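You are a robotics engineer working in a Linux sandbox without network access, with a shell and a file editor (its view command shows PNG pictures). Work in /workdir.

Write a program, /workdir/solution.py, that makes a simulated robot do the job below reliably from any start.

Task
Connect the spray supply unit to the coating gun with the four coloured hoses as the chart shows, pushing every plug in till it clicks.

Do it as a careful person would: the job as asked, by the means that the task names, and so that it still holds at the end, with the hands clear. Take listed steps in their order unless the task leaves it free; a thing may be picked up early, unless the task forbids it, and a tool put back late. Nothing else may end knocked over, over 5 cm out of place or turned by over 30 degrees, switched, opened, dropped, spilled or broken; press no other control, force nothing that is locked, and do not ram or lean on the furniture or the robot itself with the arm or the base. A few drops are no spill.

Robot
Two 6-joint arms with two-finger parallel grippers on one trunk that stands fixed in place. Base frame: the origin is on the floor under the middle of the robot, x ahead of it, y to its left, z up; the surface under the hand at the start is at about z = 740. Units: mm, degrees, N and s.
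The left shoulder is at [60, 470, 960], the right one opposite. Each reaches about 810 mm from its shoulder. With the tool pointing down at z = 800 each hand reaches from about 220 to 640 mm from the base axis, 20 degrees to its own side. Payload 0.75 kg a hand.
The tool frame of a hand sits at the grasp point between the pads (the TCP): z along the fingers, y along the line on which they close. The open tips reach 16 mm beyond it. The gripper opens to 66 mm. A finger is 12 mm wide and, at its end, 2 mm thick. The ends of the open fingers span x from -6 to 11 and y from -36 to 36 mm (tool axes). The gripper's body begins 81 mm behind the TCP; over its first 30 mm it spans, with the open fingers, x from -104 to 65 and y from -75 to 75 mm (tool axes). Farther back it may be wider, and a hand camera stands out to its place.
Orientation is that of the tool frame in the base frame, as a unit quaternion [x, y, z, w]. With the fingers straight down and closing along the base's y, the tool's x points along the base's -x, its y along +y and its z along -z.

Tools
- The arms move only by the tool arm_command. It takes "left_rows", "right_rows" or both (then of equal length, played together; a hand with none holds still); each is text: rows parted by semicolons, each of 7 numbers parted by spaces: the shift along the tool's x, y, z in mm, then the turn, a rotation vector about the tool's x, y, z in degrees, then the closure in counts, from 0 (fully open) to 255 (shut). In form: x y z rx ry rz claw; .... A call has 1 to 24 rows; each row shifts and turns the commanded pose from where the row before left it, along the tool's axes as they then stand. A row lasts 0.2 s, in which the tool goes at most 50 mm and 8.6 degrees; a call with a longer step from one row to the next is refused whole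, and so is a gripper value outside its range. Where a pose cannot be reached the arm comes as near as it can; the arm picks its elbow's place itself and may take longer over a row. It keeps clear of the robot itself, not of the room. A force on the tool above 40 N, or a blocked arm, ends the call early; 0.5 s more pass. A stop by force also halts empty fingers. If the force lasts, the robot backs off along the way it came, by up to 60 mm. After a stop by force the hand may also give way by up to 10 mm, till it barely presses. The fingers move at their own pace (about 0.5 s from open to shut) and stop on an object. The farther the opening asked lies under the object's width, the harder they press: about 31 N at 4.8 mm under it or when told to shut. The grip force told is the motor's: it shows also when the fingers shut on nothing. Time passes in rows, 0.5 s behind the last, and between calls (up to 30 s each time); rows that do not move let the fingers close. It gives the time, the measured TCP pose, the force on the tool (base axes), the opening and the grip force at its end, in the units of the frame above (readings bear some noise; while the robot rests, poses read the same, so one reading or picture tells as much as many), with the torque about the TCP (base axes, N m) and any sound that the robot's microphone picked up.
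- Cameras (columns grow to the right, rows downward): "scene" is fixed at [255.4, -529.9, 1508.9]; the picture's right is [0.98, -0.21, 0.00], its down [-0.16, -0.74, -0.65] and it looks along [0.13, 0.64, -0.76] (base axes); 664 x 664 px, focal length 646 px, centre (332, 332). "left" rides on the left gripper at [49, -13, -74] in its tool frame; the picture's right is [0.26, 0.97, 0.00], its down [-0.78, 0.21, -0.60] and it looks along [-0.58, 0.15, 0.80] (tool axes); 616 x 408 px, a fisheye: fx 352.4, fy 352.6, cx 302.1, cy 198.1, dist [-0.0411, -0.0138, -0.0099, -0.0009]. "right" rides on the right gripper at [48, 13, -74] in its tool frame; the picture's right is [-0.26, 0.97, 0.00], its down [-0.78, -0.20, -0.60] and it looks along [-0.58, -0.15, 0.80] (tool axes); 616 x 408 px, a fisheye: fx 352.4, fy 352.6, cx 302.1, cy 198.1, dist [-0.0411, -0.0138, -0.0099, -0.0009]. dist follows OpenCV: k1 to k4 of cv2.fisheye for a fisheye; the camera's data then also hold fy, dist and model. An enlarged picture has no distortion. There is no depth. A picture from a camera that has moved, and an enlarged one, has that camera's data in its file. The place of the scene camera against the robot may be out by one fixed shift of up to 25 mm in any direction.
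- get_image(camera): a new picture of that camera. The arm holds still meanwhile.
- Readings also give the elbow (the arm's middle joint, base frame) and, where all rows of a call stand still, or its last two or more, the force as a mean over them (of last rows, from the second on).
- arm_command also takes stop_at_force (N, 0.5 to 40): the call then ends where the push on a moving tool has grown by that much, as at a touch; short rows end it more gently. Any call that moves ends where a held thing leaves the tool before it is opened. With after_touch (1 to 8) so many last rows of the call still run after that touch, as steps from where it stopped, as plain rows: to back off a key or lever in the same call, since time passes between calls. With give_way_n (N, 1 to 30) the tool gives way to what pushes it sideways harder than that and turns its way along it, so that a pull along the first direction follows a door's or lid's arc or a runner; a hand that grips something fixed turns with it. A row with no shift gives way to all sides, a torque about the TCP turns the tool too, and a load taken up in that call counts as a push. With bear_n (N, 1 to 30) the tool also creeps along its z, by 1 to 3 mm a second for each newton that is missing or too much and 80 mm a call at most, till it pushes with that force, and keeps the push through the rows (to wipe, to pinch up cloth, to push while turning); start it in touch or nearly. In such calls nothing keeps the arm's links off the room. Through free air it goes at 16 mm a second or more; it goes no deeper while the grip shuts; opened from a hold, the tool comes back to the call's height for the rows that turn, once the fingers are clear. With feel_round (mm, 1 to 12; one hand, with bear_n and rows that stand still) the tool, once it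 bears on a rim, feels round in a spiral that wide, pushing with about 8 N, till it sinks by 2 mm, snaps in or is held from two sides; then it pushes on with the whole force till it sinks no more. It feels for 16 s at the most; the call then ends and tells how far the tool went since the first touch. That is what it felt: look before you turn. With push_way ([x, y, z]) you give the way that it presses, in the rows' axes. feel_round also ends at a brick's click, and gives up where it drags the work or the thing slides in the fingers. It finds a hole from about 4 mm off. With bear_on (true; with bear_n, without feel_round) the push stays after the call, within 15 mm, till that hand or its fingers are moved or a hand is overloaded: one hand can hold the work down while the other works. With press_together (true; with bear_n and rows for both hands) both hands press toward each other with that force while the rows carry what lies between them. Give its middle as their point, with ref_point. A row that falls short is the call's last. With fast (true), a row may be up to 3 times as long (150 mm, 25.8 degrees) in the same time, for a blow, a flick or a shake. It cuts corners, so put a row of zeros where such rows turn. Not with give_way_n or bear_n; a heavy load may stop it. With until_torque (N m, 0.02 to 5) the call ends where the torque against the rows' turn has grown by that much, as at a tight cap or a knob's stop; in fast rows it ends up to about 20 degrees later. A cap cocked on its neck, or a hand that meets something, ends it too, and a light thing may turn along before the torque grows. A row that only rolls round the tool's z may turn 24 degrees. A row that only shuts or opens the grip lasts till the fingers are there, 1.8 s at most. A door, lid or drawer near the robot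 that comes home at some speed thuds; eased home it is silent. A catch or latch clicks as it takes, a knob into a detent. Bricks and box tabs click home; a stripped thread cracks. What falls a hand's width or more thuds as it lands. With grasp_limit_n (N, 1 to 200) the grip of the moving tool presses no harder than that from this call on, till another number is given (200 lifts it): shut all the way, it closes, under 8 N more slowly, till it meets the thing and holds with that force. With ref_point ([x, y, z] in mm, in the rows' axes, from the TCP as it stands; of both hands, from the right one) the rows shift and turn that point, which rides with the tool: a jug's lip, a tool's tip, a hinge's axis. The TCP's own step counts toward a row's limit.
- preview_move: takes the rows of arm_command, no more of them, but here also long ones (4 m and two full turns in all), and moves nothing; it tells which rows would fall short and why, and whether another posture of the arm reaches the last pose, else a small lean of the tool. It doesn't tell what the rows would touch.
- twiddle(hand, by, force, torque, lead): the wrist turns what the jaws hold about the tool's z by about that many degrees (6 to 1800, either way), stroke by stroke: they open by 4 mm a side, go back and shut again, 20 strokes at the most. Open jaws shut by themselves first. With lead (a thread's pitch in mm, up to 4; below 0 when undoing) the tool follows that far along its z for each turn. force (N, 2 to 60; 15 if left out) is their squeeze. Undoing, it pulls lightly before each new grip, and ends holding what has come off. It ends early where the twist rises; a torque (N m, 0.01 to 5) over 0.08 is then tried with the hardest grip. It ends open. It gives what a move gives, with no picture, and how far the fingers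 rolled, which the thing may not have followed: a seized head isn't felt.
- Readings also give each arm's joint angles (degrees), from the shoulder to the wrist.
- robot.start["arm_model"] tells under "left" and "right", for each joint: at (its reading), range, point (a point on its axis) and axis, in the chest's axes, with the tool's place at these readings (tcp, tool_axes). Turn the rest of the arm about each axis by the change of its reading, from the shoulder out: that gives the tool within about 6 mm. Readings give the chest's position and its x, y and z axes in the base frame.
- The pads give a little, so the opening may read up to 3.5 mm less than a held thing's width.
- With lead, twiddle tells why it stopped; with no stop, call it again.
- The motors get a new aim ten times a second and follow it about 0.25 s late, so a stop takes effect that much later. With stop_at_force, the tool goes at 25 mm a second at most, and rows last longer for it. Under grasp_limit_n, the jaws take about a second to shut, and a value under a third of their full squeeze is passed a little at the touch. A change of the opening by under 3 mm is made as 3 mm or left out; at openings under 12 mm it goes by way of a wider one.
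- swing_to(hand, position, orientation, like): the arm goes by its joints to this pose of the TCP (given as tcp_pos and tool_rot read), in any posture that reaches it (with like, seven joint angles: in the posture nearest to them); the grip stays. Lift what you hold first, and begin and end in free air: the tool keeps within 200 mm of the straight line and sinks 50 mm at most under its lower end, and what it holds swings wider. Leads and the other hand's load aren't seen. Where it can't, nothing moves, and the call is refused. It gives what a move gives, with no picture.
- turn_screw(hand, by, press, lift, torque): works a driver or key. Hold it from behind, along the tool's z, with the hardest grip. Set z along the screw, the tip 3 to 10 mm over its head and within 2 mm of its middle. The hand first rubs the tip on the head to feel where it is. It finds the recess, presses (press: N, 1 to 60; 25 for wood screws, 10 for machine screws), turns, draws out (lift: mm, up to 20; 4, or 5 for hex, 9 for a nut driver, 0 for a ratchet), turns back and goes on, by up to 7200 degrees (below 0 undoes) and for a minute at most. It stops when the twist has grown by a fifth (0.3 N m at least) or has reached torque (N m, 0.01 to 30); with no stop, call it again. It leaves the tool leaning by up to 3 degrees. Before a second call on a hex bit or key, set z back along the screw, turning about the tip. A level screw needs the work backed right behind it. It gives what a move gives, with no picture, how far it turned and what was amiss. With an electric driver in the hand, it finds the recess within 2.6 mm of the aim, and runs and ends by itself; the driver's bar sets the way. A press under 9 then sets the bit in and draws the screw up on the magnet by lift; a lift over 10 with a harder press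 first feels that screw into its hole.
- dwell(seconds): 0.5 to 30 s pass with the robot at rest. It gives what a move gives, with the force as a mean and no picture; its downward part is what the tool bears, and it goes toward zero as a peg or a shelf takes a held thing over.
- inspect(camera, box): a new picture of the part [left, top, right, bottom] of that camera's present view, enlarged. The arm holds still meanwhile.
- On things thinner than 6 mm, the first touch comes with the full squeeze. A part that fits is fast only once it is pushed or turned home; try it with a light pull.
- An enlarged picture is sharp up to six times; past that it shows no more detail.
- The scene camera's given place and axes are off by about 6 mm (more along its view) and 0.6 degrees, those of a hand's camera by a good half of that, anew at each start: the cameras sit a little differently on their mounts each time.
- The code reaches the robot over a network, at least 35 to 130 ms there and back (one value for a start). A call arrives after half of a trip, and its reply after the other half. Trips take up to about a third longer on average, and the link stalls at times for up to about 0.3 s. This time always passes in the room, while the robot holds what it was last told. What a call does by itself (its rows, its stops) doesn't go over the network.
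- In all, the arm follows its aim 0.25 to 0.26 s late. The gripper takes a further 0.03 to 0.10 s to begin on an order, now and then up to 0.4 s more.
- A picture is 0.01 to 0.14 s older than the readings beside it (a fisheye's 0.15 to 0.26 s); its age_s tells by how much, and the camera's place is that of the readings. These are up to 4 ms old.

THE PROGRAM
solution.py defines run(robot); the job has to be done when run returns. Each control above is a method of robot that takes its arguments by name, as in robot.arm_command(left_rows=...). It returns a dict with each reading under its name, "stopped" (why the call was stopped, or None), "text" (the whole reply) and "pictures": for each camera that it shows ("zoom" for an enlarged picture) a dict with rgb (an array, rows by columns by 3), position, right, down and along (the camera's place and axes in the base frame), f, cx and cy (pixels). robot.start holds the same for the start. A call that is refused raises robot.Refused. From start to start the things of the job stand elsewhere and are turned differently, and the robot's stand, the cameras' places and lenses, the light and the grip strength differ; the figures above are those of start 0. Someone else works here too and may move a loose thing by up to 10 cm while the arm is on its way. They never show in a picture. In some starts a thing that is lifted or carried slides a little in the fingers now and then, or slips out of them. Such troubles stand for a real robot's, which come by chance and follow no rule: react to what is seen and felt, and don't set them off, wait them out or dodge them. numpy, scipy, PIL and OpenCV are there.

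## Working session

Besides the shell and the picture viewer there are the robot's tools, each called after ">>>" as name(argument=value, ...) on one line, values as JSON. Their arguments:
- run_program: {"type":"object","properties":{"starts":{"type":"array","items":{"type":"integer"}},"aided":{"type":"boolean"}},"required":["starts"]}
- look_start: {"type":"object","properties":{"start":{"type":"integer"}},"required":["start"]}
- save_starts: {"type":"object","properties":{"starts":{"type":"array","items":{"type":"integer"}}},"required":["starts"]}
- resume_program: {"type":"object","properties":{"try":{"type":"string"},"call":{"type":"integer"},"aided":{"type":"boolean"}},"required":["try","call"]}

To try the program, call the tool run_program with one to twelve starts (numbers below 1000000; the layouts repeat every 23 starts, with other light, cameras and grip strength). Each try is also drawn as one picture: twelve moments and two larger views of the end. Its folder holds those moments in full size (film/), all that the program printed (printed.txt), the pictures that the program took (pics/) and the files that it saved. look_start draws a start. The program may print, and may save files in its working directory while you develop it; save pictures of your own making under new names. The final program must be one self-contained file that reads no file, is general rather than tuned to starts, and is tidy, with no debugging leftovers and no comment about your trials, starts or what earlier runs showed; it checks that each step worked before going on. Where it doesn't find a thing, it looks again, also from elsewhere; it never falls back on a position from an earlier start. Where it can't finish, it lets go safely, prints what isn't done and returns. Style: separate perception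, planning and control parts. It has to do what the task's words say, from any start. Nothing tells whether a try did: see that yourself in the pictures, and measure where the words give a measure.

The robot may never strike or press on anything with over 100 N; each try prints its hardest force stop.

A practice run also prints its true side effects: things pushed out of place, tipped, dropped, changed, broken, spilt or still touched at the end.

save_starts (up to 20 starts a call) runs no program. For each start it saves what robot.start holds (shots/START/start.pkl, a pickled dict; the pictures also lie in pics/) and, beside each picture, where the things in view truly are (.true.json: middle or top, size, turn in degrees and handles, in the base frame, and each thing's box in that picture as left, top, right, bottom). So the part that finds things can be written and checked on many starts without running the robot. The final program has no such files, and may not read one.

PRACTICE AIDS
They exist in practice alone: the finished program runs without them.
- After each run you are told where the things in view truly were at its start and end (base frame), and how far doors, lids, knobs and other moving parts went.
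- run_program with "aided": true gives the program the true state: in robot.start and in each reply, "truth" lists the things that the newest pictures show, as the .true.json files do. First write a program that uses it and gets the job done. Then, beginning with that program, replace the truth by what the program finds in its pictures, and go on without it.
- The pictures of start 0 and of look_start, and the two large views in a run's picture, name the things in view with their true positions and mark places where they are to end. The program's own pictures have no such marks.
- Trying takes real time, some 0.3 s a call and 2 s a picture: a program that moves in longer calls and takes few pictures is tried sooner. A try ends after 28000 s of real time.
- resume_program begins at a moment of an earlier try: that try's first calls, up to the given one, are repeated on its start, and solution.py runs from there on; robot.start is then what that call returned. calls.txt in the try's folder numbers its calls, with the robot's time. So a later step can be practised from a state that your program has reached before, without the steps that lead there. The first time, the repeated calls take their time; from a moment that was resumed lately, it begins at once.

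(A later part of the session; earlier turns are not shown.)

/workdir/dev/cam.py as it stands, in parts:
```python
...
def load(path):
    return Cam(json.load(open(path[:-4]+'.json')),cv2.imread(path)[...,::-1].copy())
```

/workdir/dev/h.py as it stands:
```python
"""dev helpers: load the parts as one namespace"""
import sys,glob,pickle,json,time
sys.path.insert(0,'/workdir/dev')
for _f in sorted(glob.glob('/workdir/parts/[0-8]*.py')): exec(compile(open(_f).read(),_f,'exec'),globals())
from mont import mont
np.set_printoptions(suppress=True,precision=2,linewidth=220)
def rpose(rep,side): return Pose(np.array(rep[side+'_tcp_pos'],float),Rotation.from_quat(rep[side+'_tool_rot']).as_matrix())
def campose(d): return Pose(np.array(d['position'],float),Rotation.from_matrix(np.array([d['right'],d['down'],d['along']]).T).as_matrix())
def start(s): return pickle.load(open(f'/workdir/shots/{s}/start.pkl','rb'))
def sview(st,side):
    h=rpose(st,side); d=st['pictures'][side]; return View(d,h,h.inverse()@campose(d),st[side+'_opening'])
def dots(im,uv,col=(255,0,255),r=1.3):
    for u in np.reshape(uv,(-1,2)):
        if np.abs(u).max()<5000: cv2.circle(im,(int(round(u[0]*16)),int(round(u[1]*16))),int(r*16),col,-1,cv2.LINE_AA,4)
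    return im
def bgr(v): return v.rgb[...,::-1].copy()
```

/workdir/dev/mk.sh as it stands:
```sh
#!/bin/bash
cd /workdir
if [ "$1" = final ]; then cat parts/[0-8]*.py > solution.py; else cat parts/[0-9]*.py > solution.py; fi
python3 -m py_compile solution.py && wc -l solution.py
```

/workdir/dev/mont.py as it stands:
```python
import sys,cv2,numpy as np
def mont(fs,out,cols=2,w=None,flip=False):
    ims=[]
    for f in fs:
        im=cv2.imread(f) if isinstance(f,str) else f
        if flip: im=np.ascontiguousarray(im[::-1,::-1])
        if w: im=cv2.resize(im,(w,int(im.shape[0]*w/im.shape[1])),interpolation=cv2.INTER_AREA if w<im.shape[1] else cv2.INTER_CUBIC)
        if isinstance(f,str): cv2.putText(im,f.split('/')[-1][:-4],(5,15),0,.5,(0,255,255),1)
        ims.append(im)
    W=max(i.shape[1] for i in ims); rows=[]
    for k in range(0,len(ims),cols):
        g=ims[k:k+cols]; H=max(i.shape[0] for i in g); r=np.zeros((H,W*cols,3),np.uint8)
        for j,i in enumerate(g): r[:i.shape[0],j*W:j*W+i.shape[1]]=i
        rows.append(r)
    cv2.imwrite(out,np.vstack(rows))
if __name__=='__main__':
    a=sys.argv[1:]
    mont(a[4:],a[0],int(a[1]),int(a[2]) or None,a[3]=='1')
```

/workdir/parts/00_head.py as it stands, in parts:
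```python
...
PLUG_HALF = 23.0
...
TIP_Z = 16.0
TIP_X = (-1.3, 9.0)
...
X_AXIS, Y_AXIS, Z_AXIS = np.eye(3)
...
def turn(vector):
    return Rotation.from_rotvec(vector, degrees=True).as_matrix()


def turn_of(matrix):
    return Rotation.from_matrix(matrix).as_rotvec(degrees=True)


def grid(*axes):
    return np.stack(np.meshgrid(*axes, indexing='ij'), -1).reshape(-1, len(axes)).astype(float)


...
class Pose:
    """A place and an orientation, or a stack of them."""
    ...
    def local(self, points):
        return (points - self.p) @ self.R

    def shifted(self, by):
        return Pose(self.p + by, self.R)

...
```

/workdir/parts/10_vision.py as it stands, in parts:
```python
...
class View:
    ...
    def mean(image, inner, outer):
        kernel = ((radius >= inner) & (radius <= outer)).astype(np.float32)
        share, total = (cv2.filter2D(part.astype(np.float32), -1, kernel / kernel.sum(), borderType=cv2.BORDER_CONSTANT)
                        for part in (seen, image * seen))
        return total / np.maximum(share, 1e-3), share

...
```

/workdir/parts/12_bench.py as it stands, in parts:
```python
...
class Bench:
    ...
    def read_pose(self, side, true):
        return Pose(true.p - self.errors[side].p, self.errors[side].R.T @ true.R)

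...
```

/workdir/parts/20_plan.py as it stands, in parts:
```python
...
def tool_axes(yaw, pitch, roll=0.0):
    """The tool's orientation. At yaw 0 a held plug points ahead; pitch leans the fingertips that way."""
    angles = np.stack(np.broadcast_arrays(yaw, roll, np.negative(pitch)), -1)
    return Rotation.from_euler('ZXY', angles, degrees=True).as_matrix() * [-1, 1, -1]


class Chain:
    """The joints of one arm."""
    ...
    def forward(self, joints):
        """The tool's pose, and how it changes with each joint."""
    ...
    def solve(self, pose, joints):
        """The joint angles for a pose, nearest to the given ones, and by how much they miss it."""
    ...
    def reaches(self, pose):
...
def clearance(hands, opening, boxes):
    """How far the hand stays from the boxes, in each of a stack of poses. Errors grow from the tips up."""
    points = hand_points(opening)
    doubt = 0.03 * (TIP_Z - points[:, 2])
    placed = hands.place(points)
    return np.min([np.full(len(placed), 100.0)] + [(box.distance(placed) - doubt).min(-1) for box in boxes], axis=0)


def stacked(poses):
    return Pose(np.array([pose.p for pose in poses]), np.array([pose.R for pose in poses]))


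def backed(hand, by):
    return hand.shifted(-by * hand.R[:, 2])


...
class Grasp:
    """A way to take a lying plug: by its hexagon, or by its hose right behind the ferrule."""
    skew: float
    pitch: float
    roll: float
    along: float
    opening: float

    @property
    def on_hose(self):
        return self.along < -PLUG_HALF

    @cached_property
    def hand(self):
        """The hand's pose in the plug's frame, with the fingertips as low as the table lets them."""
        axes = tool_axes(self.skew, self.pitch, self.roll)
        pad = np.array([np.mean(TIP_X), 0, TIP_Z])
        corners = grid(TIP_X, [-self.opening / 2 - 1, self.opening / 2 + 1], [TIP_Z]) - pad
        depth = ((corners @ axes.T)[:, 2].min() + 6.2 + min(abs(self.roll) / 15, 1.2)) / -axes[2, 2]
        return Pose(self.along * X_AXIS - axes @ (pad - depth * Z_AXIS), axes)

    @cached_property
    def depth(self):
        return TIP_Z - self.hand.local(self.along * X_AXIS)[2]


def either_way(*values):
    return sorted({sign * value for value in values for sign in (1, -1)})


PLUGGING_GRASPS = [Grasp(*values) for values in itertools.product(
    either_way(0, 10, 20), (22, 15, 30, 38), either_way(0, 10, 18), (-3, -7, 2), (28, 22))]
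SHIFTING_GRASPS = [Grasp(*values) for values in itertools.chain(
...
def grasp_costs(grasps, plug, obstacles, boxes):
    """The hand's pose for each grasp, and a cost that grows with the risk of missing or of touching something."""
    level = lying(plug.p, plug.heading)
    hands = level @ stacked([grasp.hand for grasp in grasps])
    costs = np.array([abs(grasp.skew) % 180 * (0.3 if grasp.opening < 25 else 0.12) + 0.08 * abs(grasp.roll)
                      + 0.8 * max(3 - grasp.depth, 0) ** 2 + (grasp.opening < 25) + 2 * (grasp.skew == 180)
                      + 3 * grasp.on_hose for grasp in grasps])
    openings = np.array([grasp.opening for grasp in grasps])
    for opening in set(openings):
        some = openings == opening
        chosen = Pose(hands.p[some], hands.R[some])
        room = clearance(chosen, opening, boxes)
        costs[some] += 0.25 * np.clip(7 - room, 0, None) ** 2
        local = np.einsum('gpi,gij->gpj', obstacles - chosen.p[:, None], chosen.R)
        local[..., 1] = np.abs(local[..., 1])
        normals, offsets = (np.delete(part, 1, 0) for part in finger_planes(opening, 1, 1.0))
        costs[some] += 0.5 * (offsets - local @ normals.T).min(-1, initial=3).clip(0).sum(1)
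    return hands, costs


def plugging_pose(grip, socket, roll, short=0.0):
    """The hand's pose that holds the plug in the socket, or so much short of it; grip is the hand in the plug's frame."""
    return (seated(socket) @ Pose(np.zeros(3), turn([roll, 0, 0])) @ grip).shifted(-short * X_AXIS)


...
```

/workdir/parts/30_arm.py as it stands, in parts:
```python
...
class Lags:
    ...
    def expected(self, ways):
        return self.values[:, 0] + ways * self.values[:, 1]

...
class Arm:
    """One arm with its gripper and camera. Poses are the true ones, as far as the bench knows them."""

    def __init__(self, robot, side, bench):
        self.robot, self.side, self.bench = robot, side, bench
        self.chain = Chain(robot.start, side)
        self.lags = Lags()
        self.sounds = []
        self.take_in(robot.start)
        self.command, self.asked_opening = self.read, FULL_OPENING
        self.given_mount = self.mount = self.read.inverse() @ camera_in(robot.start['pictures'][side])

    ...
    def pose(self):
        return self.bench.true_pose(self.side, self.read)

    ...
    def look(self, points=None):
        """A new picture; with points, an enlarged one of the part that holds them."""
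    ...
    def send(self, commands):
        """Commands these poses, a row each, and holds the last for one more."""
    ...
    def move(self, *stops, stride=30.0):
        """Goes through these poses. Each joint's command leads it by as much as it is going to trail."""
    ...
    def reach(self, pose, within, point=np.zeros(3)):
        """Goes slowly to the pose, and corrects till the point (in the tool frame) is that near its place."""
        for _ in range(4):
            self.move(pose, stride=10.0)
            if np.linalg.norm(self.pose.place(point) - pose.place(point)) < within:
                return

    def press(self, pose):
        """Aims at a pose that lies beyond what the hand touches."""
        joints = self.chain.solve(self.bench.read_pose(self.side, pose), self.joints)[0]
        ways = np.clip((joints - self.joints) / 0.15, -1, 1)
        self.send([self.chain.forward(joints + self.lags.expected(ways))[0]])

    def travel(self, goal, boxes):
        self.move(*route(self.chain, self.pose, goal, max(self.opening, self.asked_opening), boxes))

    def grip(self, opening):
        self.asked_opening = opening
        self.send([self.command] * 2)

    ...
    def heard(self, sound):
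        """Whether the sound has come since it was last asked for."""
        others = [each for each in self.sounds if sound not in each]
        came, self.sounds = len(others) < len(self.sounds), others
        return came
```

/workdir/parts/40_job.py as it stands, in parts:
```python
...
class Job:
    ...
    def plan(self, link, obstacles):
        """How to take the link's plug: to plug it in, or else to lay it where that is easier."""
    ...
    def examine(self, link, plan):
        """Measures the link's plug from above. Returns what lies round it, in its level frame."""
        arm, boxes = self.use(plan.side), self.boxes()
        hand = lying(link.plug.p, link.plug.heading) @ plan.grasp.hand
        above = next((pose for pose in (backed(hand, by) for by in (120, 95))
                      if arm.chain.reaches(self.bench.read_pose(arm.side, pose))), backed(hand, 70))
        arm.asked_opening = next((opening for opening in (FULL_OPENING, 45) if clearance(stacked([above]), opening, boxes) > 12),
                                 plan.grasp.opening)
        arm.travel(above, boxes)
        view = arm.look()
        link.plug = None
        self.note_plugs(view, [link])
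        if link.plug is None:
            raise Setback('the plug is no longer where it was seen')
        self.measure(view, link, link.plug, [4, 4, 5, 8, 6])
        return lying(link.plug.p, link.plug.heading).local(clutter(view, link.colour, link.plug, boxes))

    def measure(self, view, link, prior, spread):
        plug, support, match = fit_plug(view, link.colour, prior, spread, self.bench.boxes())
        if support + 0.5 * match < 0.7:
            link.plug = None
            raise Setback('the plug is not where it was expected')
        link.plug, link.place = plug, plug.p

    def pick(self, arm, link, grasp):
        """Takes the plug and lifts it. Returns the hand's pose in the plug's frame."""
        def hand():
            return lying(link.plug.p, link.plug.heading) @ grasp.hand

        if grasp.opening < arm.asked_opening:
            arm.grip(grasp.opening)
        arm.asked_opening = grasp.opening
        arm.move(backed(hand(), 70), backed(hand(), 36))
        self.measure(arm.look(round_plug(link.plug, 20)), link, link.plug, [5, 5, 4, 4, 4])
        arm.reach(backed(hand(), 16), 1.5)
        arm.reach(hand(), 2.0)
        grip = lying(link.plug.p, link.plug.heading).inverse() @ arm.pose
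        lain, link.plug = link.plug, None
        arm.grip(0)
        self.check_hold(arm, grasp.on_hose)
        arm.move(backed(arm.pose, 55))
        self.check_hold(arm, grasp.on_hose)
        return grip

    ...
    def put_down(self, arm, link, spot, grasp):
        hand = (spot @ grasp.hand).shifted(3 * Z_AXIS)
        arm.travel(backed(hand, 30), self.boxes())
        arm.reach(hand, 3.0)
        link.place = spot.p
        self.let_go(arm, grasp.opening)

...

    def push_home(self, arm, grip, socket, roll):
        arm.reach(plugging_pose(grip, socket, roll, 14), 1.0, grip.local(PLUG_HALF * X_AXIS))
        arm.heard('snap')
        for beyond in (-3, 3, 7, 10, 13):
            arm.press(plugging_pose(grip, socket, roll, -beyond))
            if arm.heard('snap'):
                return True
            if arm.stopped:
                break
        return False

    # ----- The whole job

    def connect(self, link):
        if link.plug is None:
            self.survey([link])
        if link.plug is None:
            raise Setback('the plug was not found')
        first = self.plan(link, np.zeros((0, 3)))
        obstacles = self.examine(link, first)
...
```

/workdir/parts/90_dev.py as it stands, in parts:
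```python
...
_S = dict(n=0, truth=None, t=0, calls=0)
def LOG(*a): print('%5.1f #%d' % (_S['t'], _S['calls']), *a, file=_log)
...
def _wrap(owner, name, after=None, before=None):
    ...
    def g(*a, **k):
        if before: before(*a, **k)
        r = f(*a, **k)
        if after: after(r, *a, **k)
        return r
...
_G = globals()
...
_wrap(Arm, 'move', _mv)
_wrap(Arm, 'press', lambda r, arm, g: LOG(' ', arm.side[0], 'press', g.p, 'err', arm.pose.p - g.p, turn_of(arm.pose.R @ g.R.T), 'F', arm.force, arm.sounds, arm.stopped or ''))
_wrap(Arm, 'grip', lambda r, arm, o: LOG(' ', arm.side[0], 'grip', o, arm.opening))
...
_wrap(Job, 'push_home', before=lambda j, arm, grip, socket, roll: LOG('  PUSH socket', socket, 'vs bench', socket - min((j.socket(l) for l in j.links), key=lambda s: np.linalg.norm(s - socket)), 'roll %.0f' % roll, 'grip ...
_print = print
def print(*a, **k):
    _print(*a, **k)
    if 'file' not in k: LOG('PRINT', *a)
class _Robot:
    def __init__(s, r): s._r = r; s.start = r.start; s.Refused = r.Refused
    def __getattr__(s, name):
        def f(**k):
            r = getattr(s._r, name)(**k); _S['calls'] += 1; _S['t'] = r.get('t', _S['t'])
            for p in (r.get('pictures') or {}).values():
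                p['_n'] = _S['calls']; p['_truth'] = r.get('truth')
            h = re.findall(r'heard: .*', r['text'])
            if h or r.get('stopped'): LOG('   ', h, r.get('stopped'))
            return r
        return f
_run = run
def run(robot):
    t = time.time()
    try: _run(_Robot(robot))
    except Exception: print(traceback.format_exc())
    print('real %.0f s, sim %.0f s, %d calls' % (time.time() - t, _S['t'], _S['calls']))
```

```bash
cd /workdir; cat > dev/t9.py <<'EOF'
from h import *
st=start(22); C={'l':Chain(st,'left'),'r':Chain(st,'right')}
num=lambda s:np.array([float(x) for x in s.split()])
ang=None; n=0
for l in open('runs/013_start22/log.txt'):
    m=re.search(r' (l|r) move \[(.*?)\] \[(.*?)\] err \[(.*?)\] \[(.*?)\] F \[(.*?)\]',l)
    if m: ang=num(m[3]); F0=num(m[6]); first=True
    m=re.search(r'#(\d+) +(l|r) press \[(.*?)\] err \[(.*?)\] \[(.*?)\] F \[(.*?)\]',l)
    if m and 'stopped' not in l and abs(ang[1]-22)<8:
        c=C[m[2]]; g=Pose(num(m[3]),tool_axes(*ang)); q,_=c.solve(g,c.rest); J=c.forward(q)[1]
        a=Pose(g.p+num(m[4]),turn(num(m[5]))@g.R); q2,_=c.solve(a,q)
        print(m[1],m[2],g.p,'err',num(m[4]),'dq',q-q2,'arm',J[0]/1000,'dF',num(m[6])-F0, 'adv',np.degrees(np.linalg.solve(J,[10,0,0,0,0,0])) if first else ''); first=False
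        n+=1
        if n>45: break
EOF
python3 dev/t9.py | cut -c1-240
```

```text
46 l [482.5 315.6 804.1] err [-2.6 -0.4 -0.7] dq [-0.16  0.07 -0.15 -0.44 -0.4   0.28] arm [-0.15 -0.14 -0.37 -0.05 -0.14  0.  ] dF [-6.1 -0.1  3.5] adv [-0.6   1.2  -2.23  1.16  0.82 -1.77]
47 l [488.5 315.6 804.1] err [-6.6 -0.3 -3.4] dq [-0.35 -0.02 -0.5  -0.63 -0.71  0.19] arm [-0.15 -0.14 -0.37 -0.05 -0.14  0.  ] dF [-13.6   1.5   4. ] adv 
48 l [492.5 315.6 804.1] err [-9.3 -0.8 -7. ] dq [-0.55 -0.48 -0.33 -1.02 -1.38  0.31] arm [-0.15 -0.14 -0.37 -0.05 -0.14  0.  ] dF [-19.3   2.3   4.2] adv 
49 l [495.5 315.6 804.1] err [-12.2  -0.8  -7. ] dq [-0.59 -0.11 -1.   -1.3  -1.06  0.51] arm [-0.15 -0.14 -0.37 -0.05 -0.15  0.  ] dF [-14.8   0.3  -8.9] adv 
50 l [498.5 315.6 804.1] err [-13.2  -0.8 -10.3] dq [-0.64 -0.53 -1.01 -1.16 -0.97  0.21] arm [-0.15 -0.14 -0.37 -0.05 -0.15  0.  ] dF [-19.    2.    6.6] adv 
89 l [484.2 315.8 803.5] err [-2.2 -0.3 -0.5] dq [-0.05  0.08 -0.12 -0.86 -0.32  0.6 ] arm [-0.15 -0.14 -0.37 -0.05 -0.14  0.  ] dF [-6.9  1.   3.8] adv [-0.61  1.19 -2.23  1.28  0.81 -1.89]
90 l [490.2 315.8 803.5] err [-6.8 -0.5 -3.4] dq [-0.34  0.02 -0.57 -0.88 -0.61  0.16] arm [-0.15 -0.14 -0.37 -0.05 -0.14  0.  ] dF [-12.1   2.3   3.7] adv 
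91 l [494.2 315.8 803.5] err [-10.   -0.7  -5.6] dq [-0.51 -0.04 -0.89 -1.02 -0.75  0.33] arm [-0.15 -0.14 -0.37 -0.05 -0.14  0.  ] dF [-16.4   2.6   6.2] adv 
92 l [497.2 315.8 803.5] err [-11.6  -1.   -8.9] dq [-0.62 -0.37 -1.11 -0.73 -0.45  0.01] arm [-0.15 -0.14 -0.37 -0.05 -0.14  0.  ] dF [-21.3   3.2   2.7] adv 
93 l [500.2 315.8 803.5] err [-14.4  -1.1  -8.7] dq [-0.84 -0.14 -1.35 -0.7  -0.97 -0.33] arm [-0.15 -0.14 -0.37 -0.05 -0.14  0.  ] dF [-26.    4.4  -0.9] adv 
130 l [483.3 315.6 803.6] err [-2.3 -0.3 -0.7] dq [-0.08  0.05 -0.12 -0.64 -0.34  0.5 ] arm [-0.15 -0.14 -0.37 -0.05 -0.14  0.  ] dF [-23.    7.    7.4] adv [-0.6   1.2  -2.24  1.12  0.84 -1.72]
131 l [489.3 315.6 803.6] err [-6.1  0.1 -3.4] dq [-0.16 -0.08 -0.32 -1.28 -0.87  1.01] arm [-0.15 -0.14 -0.37 -0.05 -0.15  0.  ] dF [-27.1   8.6   6.3] adv 
132 l [493.3 315.6 803.6] err [-9.3 -0.2 -5.1] dq [-0.41 -0.01 -0.86 -0.87 -0.72  0.29] arm [-0.15 -0.14 -0.37 -0.05 -0.15  0.  ] dF [-36.9  10.4  10.7] adv 
133 l [496.3 315.6 803.6] err [-11.7  -0.5  -6.7] dq [-0.59 -0.11 -0.94 -0.92 -1.11  0.1 ] arm [-0.15 -0.14 -0.37 -0.05 -0.15  0.  ] dF [-41.8  10.7  11.3] adv 
171 l [484.1 177.9 802.3] err [-4.2 -0.6 -0.3] dq [-0.33  0.31 -0.58 -0.15 -0.03 -0.03] arm [-0.29 -0.12 -0.28 -0.09 -0.1   0.  ] dF [-19.4  13.3  15.8] adv [-0.8   1.15 -2.21  0.81  0.74 -1.64]
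172 l [490.1 177.9 802.3] err [-7.9 -1.  -3.4] dq [-0.59  0.07 -0.65 -0.52 -0.51 -0.13] arm [-0.29 -0.12 -0.28 -0.09 -0.11  0.  ] dF [-27.2  14.7  16.2] adv 
173 l [494.1 177.9 802.3] err [-10.8  -0.7  -7.2] dq [-0.66 -0.22 -0.81 -1.05 -0.65  0.29] arm [-0.29 -0.12 -0.28 -0.09 -0.11  0.  ] dF [-28.5  16.   14.6] adv 
174 l [497.1 177.9 802.3] err [-12.8  -0.8  -9.4] dq [-0.83 -0.31 -1.12 -0.81 -0.49 -0.22] arm [-0.29 -0.12 -0.28 -0.09 -0.11  0.  ] dF [-28.4  14.8  13.3] adv 
175 l [500.1 177.9 802.3] err [-14.7  -0.9 -10.5] dq [-1.07 -0.45 -1.03 -0.65 -1.07 -0.39] arm [-0.29 -0.12 -0.28 -0.09 -0.11  0.  ] dF [-31.8  16.3   8. ] adv 
235 l [482.4 269.7 801.9] err [-2.8 -0.4 -0.7] dq [-0.24  0.14 -0.39  0.11 -0.04 -0.33] arm [-0.2  -0.14 -0.34 -0.07 -0.12  0.  ] dF [-18.3   6.1  15.8] adv [-0.71  1.16 -2.2   1.1   0.77 -1.81]
236 l [488.4 269.7 801.9] err [-6.3 -0.9 -3.1] dq [-0.52 -0.02 -0.49 -0.19 -0.57 -0.36] arm [-0.2  -0.14 -0.34 -0.07 -0.13  0.  ] dF [-24.8   7.5  16.2] adv 
237 l [492.4 269.7 801.9] err [-9.6 -0.7 -4.5] dq [-0.61  0.01 -0.7  -0.86 -1.01  0.05] arm [-0.2  -0.14 -0.34 -0.07 -0.13  0.  ] dF [-25.8   6.1  19.3] adv 
238 l [495.4 269.7 801.9] err [-12.2  -1.1  -6.7] dq [-0.7  -0.03 -1.12 -1.17 -0.7   0.31] arm [-0.2  -0.14 -0.34 -0.07 -0.13  0.  ] dF [-35.4  10.9  19.1] adv 
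245 l [483.2 270.9 795.6] err [-2.  -1.4 -0.8] dq [-0.29 -0.09  0.16 -0.92 -0.56  1.14] arm [-0.2  -0.14 -0.35 -0.06 -0.08  0.  ] dF [-24.9  13.   13.2] adv [-0.76  1.08 -2.11  1.94  0.51 -2.72]
246 l [489.2 270.9 795.6] err [-5.6 -1.1 -3.5] dq [-0.38 -0.11 -0.35 -1.27 -0.37  0.9 ] arm [-0.2  -0.14 -0.35 -0.06 -0.08  0.  ] dF [-35.8  16.1  16.7] adv 
247 l [493.2 270.9 795.6] err [-7.7 -0.9 -5.9] dq [-0.6  -0.32 -0.48 -0.86 -0.64  0.88] arm [-0.2  -0.14 -0.35 -0.06 -0.09  0.  ] dF [-35.   14.2  16. ] adv 
248 l [496.2 270.9 795.6] err [-10.6  -1.3  -5.6] dq [-0.86 -0.04 -0.86 -0.85 -0.88 -0.1 ] arm [-0.2  -0.14 -0.35 -0.06 -0.09  0.  ] dF [-40.3  17.2  11.4] adv 
249 l [499.2 270.9 795.6] err [-11.   -1.4  -8.5] dq [-0.85 -0.46 -0.73 -1.03 -0.83  0.36] arm [-0.2  -0.14 -0.35 -0.06 -0.09  0.  ] dF [-38.8  15.6  16.5] adv 
275 l [482.6 269.7 803.4] err [-2.6 -0.6 -0.7] dq [-0.18  0.05 -0.11 -0.56 -0.38  0.14] arm [-0.2  -0.14 -0.34 -0.07 -0.12  0.  ] dF [-5.7  1.5  3.6] adv [-0.71  1.16 -2.19  1.15  0.74 -1.87]
276 l [488.6 269.7 803.4] err [-7.1 -0.8 -4. ] dq [-0.52 -0.15 -0.35 -0.68 -0.94 -0.2 ] arm [-0.2  -0.14 -0.34 -0.06 -0.12  0.  ] dF [-13.5   3.9   3.4] adv 
277 l [492.6 269.7 803.4] err [-10.   -0.9  -8. ] dq [-0.75 -0.49 -0.63 -0.36 -0.88 -0.39] arm [-0.2  -0.14 -0.34 -0.06 -0.13  0.  ] dF [-11.4   2.1   2.6] adv 
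278 l [495.6 269.7 803.4] err [-12.8  -0.9  -8.1] dq [-0.82 -0.21 -1.09 -0.79 -0.86 -0.37] arm [-0.2  -0.14 -0.34 -0.06 -0.13  0.  ] dF [-13.    2.9  -9.4] adv 
279 l [498.6 269.7 803.4] err [-13.7  -0.7 -11.5] dq [-0.88 -0.69 -0.95 -0.72 -1.04 -0.44] arm [-0.2  -0.14 -0.34 -0.06 -0.13  0.  ] dF [-20.2   5.7   1.3] adv 
286 l [480.1 269.4 800.7] err [-1.6 -0.1 -1.2] dq [-0.18 -0.   -0.38  0.96  0.23 -1.01] arm [-0.2  -0.14 -0.34 -0.06 -0.08  0.  ] dF [-11.5   4.1  15.4] adv [-0.77  1.08 -2.09  1.9   0.48 -2.69]
287 l [486.1 269.4 800.7] err [-3.3 -0.9 -1.6] dq [-0.34  0.04 -0.45  0.35  0.06 -0.58] arm [-0.2  -0.14 -0.34 -0.06 -0.08  0.  ] dF [-15.9   6.6  15.5] adv 
288 l [490.1 269.4 800.7] err [-6.5 -1.5 -3.8] dq [-0.59 -0.02 -0.77  0.22  0.   -0.51] arm [-0.2  -0.14 -0.34 -0.06 -0.08  0.  ] dF [-23.5   7.3  17.1] adv 
289 l [493.1 269.4 800.7] err [-8.3 -1.6 -5.5] dq [-0.66 -0.13 -0.87 -0.3  -0.09 -0.23] arm [-0.2  -0.14 -0.34 -0.06 -0.09  0.  ] dF [-26.2   8.2  17.6] adv 
290 l [496.1 269.4 800.7] err [-10.2  -1.9  -7. ] dq [-0.88 -0.22 -1.02 -0.01 -0.27 -0.75] arm [-0.2  -0.14 -0.34 -0.06 -0.09  0.  ] dF [-27.4   8.2  17.3] adv 
321 l [483.3 315.5 803.9] err [-2.8 -0.5 -0.4] dq [-0.14  0.11 -0.12 -0.72 -0.51  0.42] arm [-0.15 -0.14 -0.37 -0.05 -0.14  0.  ] dF [-3.7  1.7  2.3] adv [-0.59  1.2  -2.24  1.09  0.85 -1.68]
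322 l [489.3 315.5 803.9] err [-6.7 -0.7 -5.4] dq [-0.32 -0.36 -0.32 -1.03 -0.76  0.73] arm [-0.15 -0.14 -0.37 -0.05 -0.15  0.  ] dF [-10.    1.6   1. ] adv 
323 l [493.3 315.5 803.9] err [-9.4 -0.6 -8.9] dq [-0.54 -0.6  -0.76 -0.29 -0.46 -0.36] arm [-0.15 -0.14 -0.37 -0.05 -0.15  0.  ] dF [-15.6   4.9   1.5] adv 
324 l [496.3 315.5 803.9] err [-12.2  -0.5  -8.4] dq [-0.48 -0.26 -1.1  -1.35 -0.72  0.67] arm [-0.15 -0.14 -0.37 -0.05 -0.15  0.  ] dF [-12.3   2.3 -10.5] adv 
325 l [499.3 315.5 803.9] err [-13.7  -0.4 -10.2] dq [-0.63 -0.41 -1.24 -0.88 -0.79 -0.37] arm [-0.15 -0.14 -0.37 -0.05 -0.15  0.  ] dF [-23.    6.3   2.1] adv 
409 l [484.9 176.6 802.8] err [-4.3 -1.   1.4] dq [-0.31  0.46 -0.46 -0.45 -0.31 -0.17] arm [-0.29 -0.12 -0.27 -0.11 -0.11  0.  ] dF [-22.7  14.5  14. ] adv [-0.78  1.21 -2.33  0.52  0.8  -1.4 ]
410 l [490.9 176.6 802.8] err [-8.4 -1.2 -1.6] dq [-0.56  0.29 -0.68 -0.8  -0.69 -0.22] arm [-0.29 -0.12 -0.27 -0.11 -0.11  0.  ] dF [-28.3  16.9  13.3] adv 
411 l [494.9 176.6 802.8] err [-10.4  -1.   -3.8] dq [-0.64  0.06 -0.63 -1.05 -1.08 -0.36] arm [-0.29 -0.12 -0.27 -0.11 -0.12  0.  ] dF [-31.3  17.9  13.6] adv 
```

```bash
cd /workdir; python3 - <<'EOF'
f='parts/20_plan.py'; s=open(f).read()
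a=s.index("    @cached_property\n    def hand(self):"); b=s.index("def either_way")
s=s[:a]+'''    @property
    def width(self):
        return 8.0 if self.on_hose else 18.0

    @cached_property
    def hand(self):
        """The hand's pose in the plug's frame as the fingers meet it, with their tips just over the table."""
        axes = tool_axes(self.skew, self.pitch, self.roll)
        pad = np.array([np.mean(TIP_X), 0, TIP_Z])
        corners = grid(TIP_X, [-self.width / 2 - 1, self.width / 2 + 1], [TIP_Z]) - pad
        depth = ((corners @ axes.T)[:, 2].min() + 7.8) / -axes[2, 2]
        return Pose(self.along * X_AXIS - axes @ (pad - depth * Z_AXIS), axes)

    @cached_property
    def depth(self):
        return TIP_Z - self.hand.local(self.along * X_AXIS)[2]

    @property
    def rise(self):
        """How much farther back a rolled hand has to stay while its fingers are open."""
        return (self.opening - self.width) / 2 * np.tan(np.radians(abs(self.roll)))


'''+s[b:]
s=s.replace("0.8 * max(3 - grasp.depth, 0) ** 2","2 * max((3 if grasp.on_hose else 5.5) - grasp.depth, 0) ** 2")
s=s.replace("hands = level @ stacked([grasp.hand for grasp in grasps])","hands = level @ stacked([backed(grasp.hand, grasp.rise) for grasp in grasps])")
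open(f,'w').write(s)

f='parts/40_job.py'; s=open(f).read()
s=s.replace('''        above = next((pose for pose in (backed(hand, by) for by in (120, 95))
                      if arm.chain.reaches(self.bench.read_pose(arm.side, pose))), backed(hand, 70))
''','''        choices = [hand @ Pose(np.array([aside, 0, -back])) for aside, back in ((35, 105), (22, 85), (0, 70))]
        above = next((pose for pose in choices if arm.chain.reaches(self.bench.read_pose(arm.side, pose))
                      and clearance(stacked([pose]), plan.grasp.opening, boxes) > 5), choices[-1])
''')
s=s.replace("self.measure(view, link, link.plug, [4, 4, 5, 8, 6])","self.measure(view, link, link.plug, [4, 4, 1.5, 8, 5])")
s=s.replace('''        arm.reach(backed(hand(), 16), 1.5)
        arm.reach(hand(), 2.0)
''','''        arm.reach(backed(hand(), 18), 2.0)
        arm.reach(backed(hand(), grasp.rise), 2.2)
        if grasp.rise > 0.8:
            arm.grip(grasp.width + 1)
            arm.move(hand())
''')
s=s.replace("lain, link.plug = link.plug, None","link.plug = None")
s=s.replace("hand = (spot @ grasp.hand).shifted(3 * Z_AXIS)","hand = backed(spot @ grasp.hand, grasp.rise + 3)")
a=s.index("    def push_home("); b=s.index("    # ----- The whole job")
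s=s[:a]+'''    def push_home(self, arm, grip, socket, roll):
        home = plugging_pose(grip, socket, roll)
        arm.reach(home.shifted(-14 * X_AXIS), 1.0, grip.local(PLUG_HALF * X_AXIS))
        arm.heard('snap')
        arm.move(home.shifted(-6 * X_AXIS), stride=4.0)
        for force in range(4, 37, 4):
            arm.push(home.shifted((arm.pose.p - home.p + 1)[0] * X_AXIS), force, grip.local(np.zeros(3)))
            if arm.heard('snap'):
                return True
            if arm.stopped:
                break
        return False

'''+s[b:]
open(f,'w').write(s)

f='parts/30_arm.py'; s=open(f).read()
a=s.index("    def press("); b=s.index("    def travel(")
s=s[:a]+'''    def push(self, pose, force, point):
        """Aims at the pose and pushes ahead with the point (in the tool frame), allowing for how the joints give."""
        read = self.bench.read_pose(self.side, pose)
        joints = self.chain.solve(read, self.joints)[0]
        slopes = self.chain.forward(joints)[1]
        ways = np.sign(np.linalg.solve(slopes, np.r_[X_AXIS, 0, 0, 0]))
        torques = slopes.T @ np.r_[X_AXIS, np.cross(read.R @ point, X_AXIS) / Chain.HAND_LENGTH] * force / 1000
        self.send([self.chain.forward(joints + self.lags.expected(ways) + torques / self.STIFFNESS)[0]])

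'''+s[b:]
s=s.replace('''as far as the bench knows them."""
''','''as far as the bench knows them."""
    STIFFNESS = np.array([6.0, 9.0, 9.0, 2.0, 3.0, 2.0])  # N m per degree
''')
open(f,'w').write(s)

f='parts/90_dev.py'; s=open(f).read()
s=s.replace('''_wrap(Arm, 'press', lambda r, arm, g: LOG(' ', arm.side[0], 'press', g.p, 'err', arm.pose.p - g.p, turn_of(arm.pose.R @ g.R.T), 'F', arm.force, arm.sounds, arm.stopped or ''))''',
'''def _push(r, arm, g, f, *a):
    q = arm.chain.solve(arm.bench.read_pose(arm.side, g), arm.joints)[0]
    LOG(' ', arm.side[0], 'push', f, g.p, 'err', arm.pose.p - g.p, turn_of(arm.pose.R @ g.R.T), 'dq', np.round(10 * (arm.joints - q)), 'F', arm.force, arm.sounds, arm.stopped or '')
_wrap(Arm, 'push', _push)''')
a=s.index("_print = print")
s=s[:a]+'''_print = print
class _Cut(BaseException): pass
def print(*a, **k):
    _print(*a, **k)
    if 'file' not in k:
        LOG('PRINT', *a); _S['prints'] = _S.get('prints', 0) + 1
def _enc(o):
    if isinstance(o, _Robot): return ('@robot',)
    if isinstance(o, Bench) and _S.get('inb'): return ('@bench',)
    if isinstance(o, View): return None
    if type(o).__name__ in _G and type(o) is _G[type(o).__name__] and type(o).__module__ == Pose.__module__:
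        return ('@obj', type(o).__name__, {k: _enc(v) for k, v in o.__dict__.items() if k != 'sightings'})
    if isinstance(o, dict): return {k: _enc(v) for k, v in o.items()}
    if isinstance(o, list): return [_enc(v) for v in o]
    return o
def _dec(o, robot):
    if isinstance(o, tuple) and o and isinstance(o[0], str):
        if o[0] == '@robot': return robot
        if o[0] == '@obj':
            x = object.__new__(_G[o[1]]); x.__dict__.update({k: _dec(v, robot) for k, v in o[2].items()}); return x
    if isinstance(o, dict): return {k: _dec(v, robot) for k, v in o.items()}
    if isinstance(o, list): return [_dec(v, robot) for v in o]
    return o
def _dump(name):
    def f(job, *a):
        pickle.dump((name, _enc(job), _enc(list(a)), dict(_S, truth=None)), open('s%03d.pkl' % _S['calls'], 'wb'))
    return f
for _n in ('connect', 'push_home'): _wrap(Job, _n, before=_dump(_n))
def _load(robot, folder, call):
    name, job, args, S = pickle.load(open(f'/workdir/runs/{folder}/s{call:03d}.pkl', 'rb'))
    robot.start = pickle.load(open(f'/workdir/runs/{folder}/start.pkl', 'rb'))
    _S.update(calls=S['calls'], t=S['t'])
    job = _dec(job, robot); args = _dec(args, robot); job.bench.sightings = []
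    for arm in job.arms.values(): arm.bench = job.bench
    return job, [job.arms[a.side] if isinstance(a, Arm) else a for a in args]
class _Robot:
    def __init__(s, r): s._r = r; s.start = r.start; s.Refused = r.Refused
    def __getattr__(s, name):
        def f(**k):
            if _S.get('prints', 0) >= MAXPRINT or time.time() - _S['t0'] > MAXTIME: raise _Cut()
            t = time.time()
            r = getattr(s._r, name)(**k); _S['calls'] += 1; _S['t'] = r.get('t', _S['t'])
            _T[name] = _T.get(name, np.zeros(2)) + [1, time.time() - t]
            for p in (r.get('pictures') or {}).values():
                p['_n'] = _S['calls']; p['_truth'] = r.get('truth')
            h = re.findall(r'heard: .*', r['text'])
            if h or r.get('stopped'): LOG('   ', h, r.get('stopped'))
            return r
        return f
_run = run; _T = {}
MAXPRINT, MAXTIME = 4, 1000
def run(robot):
    _S['t0'] = time.time(); robot = _Robot(robot)
    try:
        if 'experiment' in _G: experiment(robot)
        else: _run(robot)
    except _Cut: _print('CUT')
    except Exception: _print(traceback.format_exc())
    if 'arm_model' in robot.start: pickle.dump({k: v for k, v in robot.start.items()}, open('start.pkl', 'wb'))
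    _print('real %.0f s from %s, sim %.0f s, %d calls' % (time.time() - _S['t0'], time.strftime('%H:%M:%S', time.gmtime(_S['t0'])), _S['t'], _S['calls']), _T)
'''
open(f,'w').write(s)
EOF
cat > parts/95_exp.py <<'EOF'
MAXPRINT, MAXTIME = 1, 400
def _tp(r, arm, *a):
    v = arm.look(); t = v.picture['_truth']
    if isinstance(t, dict): t = t.get('things', t)
    o = min((o for o in t if 'plug' in o['name']), key=lambda o: np.linalg.norm(np.array(o['centre']) - arm.pose.p))
    LOG('      true', o['centre'], o['yaw'], o['tilt'])
_wrap(Arm, 'push', _tp)
def _stop(*a): raise _Cut()
_wrap(Job, 'push_home', _stop)
Job.next_link = lambda self, links: links[0]
EOF
dev/mk.sh
```

```text
1457 solution.py
```

>>> run_program(starts=[22,16], aided=true)

```text
start 22: the program ran to its end; ended at 61 s after 41 calls; force stops 0; side effects: sg blue hose a is still touched; picture: runs/014_start22/film.png
truly, at the start (base frame, mm): blue spray hose middle [433.0, 28.0, 744.0]; blue hose plug middle [442.0, 277.0, 747.0], turned -14.0 degrees; blue hose plug middle [500.0, -216.0, 747.0], turned -157.0 degrees; yellow spray hose middle [291.0, 142.0, 744.0]; yellow hose plug middle [298.0, 398.0, 747.0], turned -2.0 degrees; yellow hose plug middle [283.0, -115.0, 747.0], turned 178.0 degrees; red spray hose middle [452.0, 15.0, 747.0]; red hose plug middle [477.0, 271.0, 748.0], turned -6.0 degrees; red hose plug middle [421.0, -240.0, 748.0], turned 176.0 degrees; white spray hose middle [362.0, 204.0, 744.0]; white hose plug middle [394.0, 457.0, 747.0], turned -10.0 degrees; white hose plug middle [343.0, -52.0, 747.0], turned 174.0 degrees
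truly, at the end (base frame, mm): blue spray hose middle [398.0, 141.0, 756.0]; blue hose plug middle [494.0, 314.0, 790.0], turned -90.0 degrees; blue hose plug middle [451.0, -97.0, 749.0], turned -152.0 degrees; yellow spray hose middle [291.0, 142.0, 744.0]; yellow hose plug middle [298.0, 398.0, 747.0], turned -2.0 degrees; yellow hose plug middle [283.0, -115.0, 747.0], turned 178.0 degrees; red spray hose middle [445.0, 16.0, 748.0]; red hose plug middle [474.0, 271.0, 749.0], turned -3.0 degrees; red hose plug middle [423.0, -241.0, 749.0], turned -178.0 degrees; white spray hose middle [362.0, 204.0, 744.0]; white hose plug middle [394.0, 457.0, 747.0], turned -10.0 degrees; white hose plug middle [343.0, -52.0, 747.0], turned 174.0 degrees; basket top plate middle [402.0, -450.0, 752.0], turned -90.0 degrees; hose chart middle [761.0, 132.0, 885.0], turned -88.0 degrees; basket frame middle [492.0, -620.0, 788.0], turned -90.0 degrees; brass basket nut middle [512.0, -480.0, 746.0], turned 90.0 degrees
CUT
real 130 s from 13:39:13, sim 61 s, 41 calls {'arm_command': array([25. , 83.8]), 'get_image': array([12. , 29.6]), 'inspect': array([4. , 9.7])}

start 16: the program ran to its end; ended at 35 s after 21 calls; force stops 0; side effects: none; picture: runs/014_start16/film.png
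truly, at the start (base frame, mm): blue spray hose middle [405.0, 76.0, 745.0]; blue hose plug middle [394.0, 332.0, 747.0], turned 2.0 degrees; blue hose plug middle [410.0, -180.0, 747.0], turned 179.0 degrees; yellow spray hose middle [246.0, 188.0, 744.0]; yellow hose plug middle [254.0, 444.0, 747.0], turned -2.0 degrees; yellow hose plug middle [237.0, -69.0, 747.0], turned 178.0 degrees; red spray hose middle [419.0, 208.0, 744.0]; red hose plug middle [451.0, 462.0, 747.0], turned -8.0 degrees; red hose plug middle [367.0, -41.0, 747.0], turned 164.0 degrees; white spray hose middle [332.0, 225.0, 744.0]; white hose plug middle [366.0, 479.0, 747.0], turned -8.0 degrees; white hose plug middle [298.0, -30.0, 747.0], turned 172.0 degrees
truly, at the end (base frame, mm): blue spray hose middle [405.0, 76.0, 745.0]; blue hose plug middle [394.0, 332.0, 747.0], turned 2.0 degrees; blue hose plug middle [410.0, -180.0, 747.0], turned 179.0 degrees; yellow spray hose middle [246.0, 188.0, 744.0]; yellow hose plug middle [254.0, 444.0, 747.0], turned -2.0 degrees; yellow hose plug middle [237.0, -69.0, 747.0], turned 178.0 degrees; red spray hose middle [419.0, 208.0, 744.0]; red hose plug middle [451.0, 462.0, 747.0], turned -8.0 degrees; red hose plug middle [367.0, -41.0, 747.0], turned 164.0 degrees; white spray hose middle [332.0, 225.0, 744.0]; white hose plug middle [366.0, 479.0, 747.0], turned -8.0 degrees; white hose plug middle [298.0, -30.0, 747.0], turned 172.0 degrees; basket top plate middle [352.0, -400.0, 752.0], turned -90.0 degrees; basket frame middle [442.0, -570.0, 788.0], turned -90.0 degrees; glass basket tube middle [372.0, -723.0, 787.0], turned -90.0 degrees; brass basket nut middle [462.0, -430.0, 746.0], turned 90.0 degrees
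Given up: the sockets of the supply unit were not found
CUT
real 70 s from 13:39:13, sim 35 s, 21 calls {'arm_command': array([11. , 35.7]), 'get_image': array([10. , 24.4])}
```

```bash
cd /workdir; tail -n 36 runs/014_start22/log.txt | cut -c1-220; cat runs/014_start16/log.txt | cut -c1-200 | head -12; cd runs/014_start16; python3 ../../dev/mont.py ../../tmp/m.png 3 616 0 v003.jpg v005.jpg v007.jpg
```

```text
 28.5 #13 CONNECT blue hose to socket 1 of the supply unit 1
 28.5 #13   plan left Grasp(skew=-20, pitch=30, roll=0, along=-3, opening=28) cost 2.9 True 0
 34.1 #14   l move [396.4 207.1 832.5] [55.9 30.   0. ] err [-0.9  1.8 -2.4] [ 0.4 -0.2  0.1] F [-4.2  4.1  5.1] open 66.0
 34.1 #15   found v15 blue [442.5 276.9 748.4] head 77 match 0.95 TRUE [442.0, 277.0, 747.0] yaw 76.0 tilt 90 ERR [ 0.5 -0.1  1.4]
 34.1 #15   fit_plug v15 blue [441.3 274.9 749.9] head 76.2 tilt 0.2 moved [-1.2 -2.   1.6] inhand [-29.8  -0.9 109.8] pitch 28.2 sup 0.63 match 0.95 TRUE [442.0, 277.0, 747.0] yaw 76.0 tilt 90 ERR [-0.7 -2.1  2.9]
 34.1 #15   plan left Grasp(skew=-10, pitch=38, roll=0, along=-3, opening=28) cost 2.2 True 257
 36.7 #16   l grip 28 28.0
 38.6 #17   l move [430.4 248.8 788.6] [66.2 38.   0. ] err [-1.3 -1.7 -0.4] [ 0.1  0.4 -0.1] F [ 2.  -2.3  5.4] open 28.0
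 38.6 #18   fit_plug v18 blue [442.  274.6 748. ] head 76.9 tilt 0.5 moved [ 0.7 -0.3 -1.9] inhand [-0.4 -0.5 50.3] pitch 36.8 sup 0.90 match 0.94 TRUE [442.0, 277.0, 747.0] yaw 76.0 tilt 90 ERR [-0.  -2.4  1. ]
 40.7 #19   l move [435.7 258.6 772.5] [66.9 38.   0. ] err [-0.8  1.  -0.4] [-0.1  0.1 -0.1] F [ 1.4 -3.   5.3] open 28.0
 42.0 #20   l move [440.  268.8 758.3] [66.9 38.   0. ] err [-0.9 -0.4  0.5] [ 0.   0.1 -0.1] F [ 1.  -2.1  4.7] open 28.0
 43.5 #21   l grip 0 15.8
 44.7 #22   l move [425.7 237.8 801.7] [66.8 38.  -0. ] err [-1.   1.7 -7. ] [0.8 0.5 0.2] F [ 0.6  1.9 -9.5] open 15.8
 44.7 #23   fit_plug v23 blue [426.5 240.7 786.1] head 68.9 tilt 0.6 moved [-0.9 -4.7  2.7] inhand [ 3.2 -1.2  7.7] pitch 37.8 sup 0.53 match 0.81 TRUE [428.0, 249.0, 784.0] yaw 67.0 tilt 91 ERR [-1.5 -8.3  2.1]
 49.1 #24   l move [448.4 314.7 798.5] [-1.8 37.8  0. ] err [-2.2 -1.2  0.7] [-0.2  0.2 -0.2] F [-9.7  3.8  5.5] open 15.8
 49.1 #25   fit_plug v25 blue [453.5 313.1 788.8] head -1.1 tilt 0.4 moved [ 5.2  0.7 -1.6] inhand [ 0.  -0.3 12.2] pitch 37.3 sup 0.64 match 0.84 TRUE [455.0, 312.0, 788.0] yaw -2.0 tilt 90 ERR [-1.5  1.1  0.8]
 49.1 #25   fit_ring v25 [505.8 316.3 790.8] guess [508.5 316.5 790.5] sup 0.85
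 50.9 #26   l move [460.6 316.9 800.5] [-0.9 37.3 -0.7] err [-0.1 -0.8 -0.1] [-0.4  0.   0.2] F [-10.3   4.8   4.7] open 15.8
 50.9 #27   fit_plug v27 blue [470.  316.4 789.2] head -0.1 tilt 0.6 moved [ 2.3  0.4 -0.9] inhand [-1.3  0.2 14.3] pitch 36.7 sup 0.85 match 0.84 TRUE [469.0, 314.0, 790.0] yaw -1.0 tilt 89 ERR [ 1.   2.4 -0.8]
 50.9 #27   fit_ring v27 [505.7 316.6 790.5] guess [505.8 317.3 792.8] sup 0.86
 50.9 #27   PUSH socket [505.7 316.6 790.5] vs bench [-2.7 -1.8 -0. ] roll -1 grip [-9.5 -0.1 10.7] [-0.6 36.7  0.5]
 52.4 #28   l move [469.4 316.7 801.2] [-0.6 36.8 -1. ] err [-0.4  0.1  0.1] [ 0.1 -0.  -0.1] F [-10.    3.8   6.1] open 15.8
 53.9 #29   l move [477.4 316.7 801.2] [-0.6 36.8 -1. ] err [-1.1 -0.3 -0.5] [-0.1  0.1 -0.1] F [-14.4   4.5   7.7] open 15.8
 54.9 #30   l push 4 [477.3 316.7 801.2] err [-0.2 -0.2 -0.3] [ 0.   0.3 -0.1] dq [ -0.   0.  -1.  17.  -1. -19.] F [-14.9   3.7   7.3] [] 
 54.9 #31       true [486.0, 314.0, 790.0] -91.0 89
 56.1 #32   l push 8 [478.1 316.7 801.2] err [-0.2 -0.4 -0.3] [-0.2  0.4  0.3] dq [ -0.   0.  -2.  28.  -1. -25.] F [-17.    6.1   7.1] [] 
 56.1 #33       true [487.0, 314.0, 791.0] -91.0 88
 57.3 #34   l push 12 [478.9 316.7 801.2] err [ 0.5 -0.4 -0.4] [-0.1  0.3  0.2] dq [  0.   1.  -4.  25.  -0. -23.] F [-19.    5.4  11.1] [] 
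 57.3 #35       true [488.0, 314.0, 791.0] -91.0 89
 58.5 #36   l push 16 [480.4 316.7 801.2] err [ 0.6 -0.4 -0.4] [-0.3  0.2  0.5] dq [ 0.  1. -3. 14.  0. -9.] F [-21.    3.3  10.7] [] 
 58.5 #37       true [489.0, 314.0, 790.0] -90.0 89
 59.7 #38   l push 20 [482.  316.7 801.2] err [-0.6 -0.3 -0.5] [0.  0.4 0.3] dq [  1.   0.  -2.  30.   2. -26.] F [-30.4   6.2  12.6] [] 
 59.7 #39       true [490.0, 314.0, 790.0] -91.0 89
 60.9 #40     ['heard: snap'] None
 60.9 #40   l push 24 [482.4 316.7 801.2] err [ 2.9 -0.6 -0.8] [-0.4  0.1  0.6] dq [-1.  5. -7. 12. -1. -6.] F [-20.9   0.8   8.4] ['snap'] 
 60.9 #41       true [494.0, 314.0, 790.0] -90.0 89
  0.0 #0   mount [ 47.8 -10.2 -72.4]
  0.0 #0   row supply []
  5.1 #1   r move [ 270. -500.  990.] [ 0. -0.  0.] err [-1.4 -0.5 -5.7] [ 1.7  0.2 -0.1] F [1.2 1.4 7.6] open 66.0
  7.8 #2   l move [351.7 188.  990.9] [ 0. -0.  0.] err [-1.1 -1.1 -4.5] [ 0.5 -0.1  0. ] F [-10.5  10.8  -3. ] open 66.0
  7.8 #3   mount [ 47.7 -10.2 -72.4]
  7.8 #3   row supply []
 10.2 #4   l move [351.7 298.  991. ] [ 0. -0.  0.] err [ 0.6 -0.6  3.2] [ 0.2 -0.5  0.1] F [12.2 -9.5  3.2] open 66.0
 10.2 #5   mount [ 47.7 -10.2 -72.4]
 10.2 #5   row supply []
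 13.6 #6   l move [351.7  78.  990.9] [ 0. -0.  0.] err [ 2.2  1.8 -1.9] [ 0.2 -0.1 -0.2] F [-13.2  18.5  -6.4] open 66.0
 13.6 #7   mount [ 47.7 -10.2 -72.4]
 13.6 #7   row supply []
```

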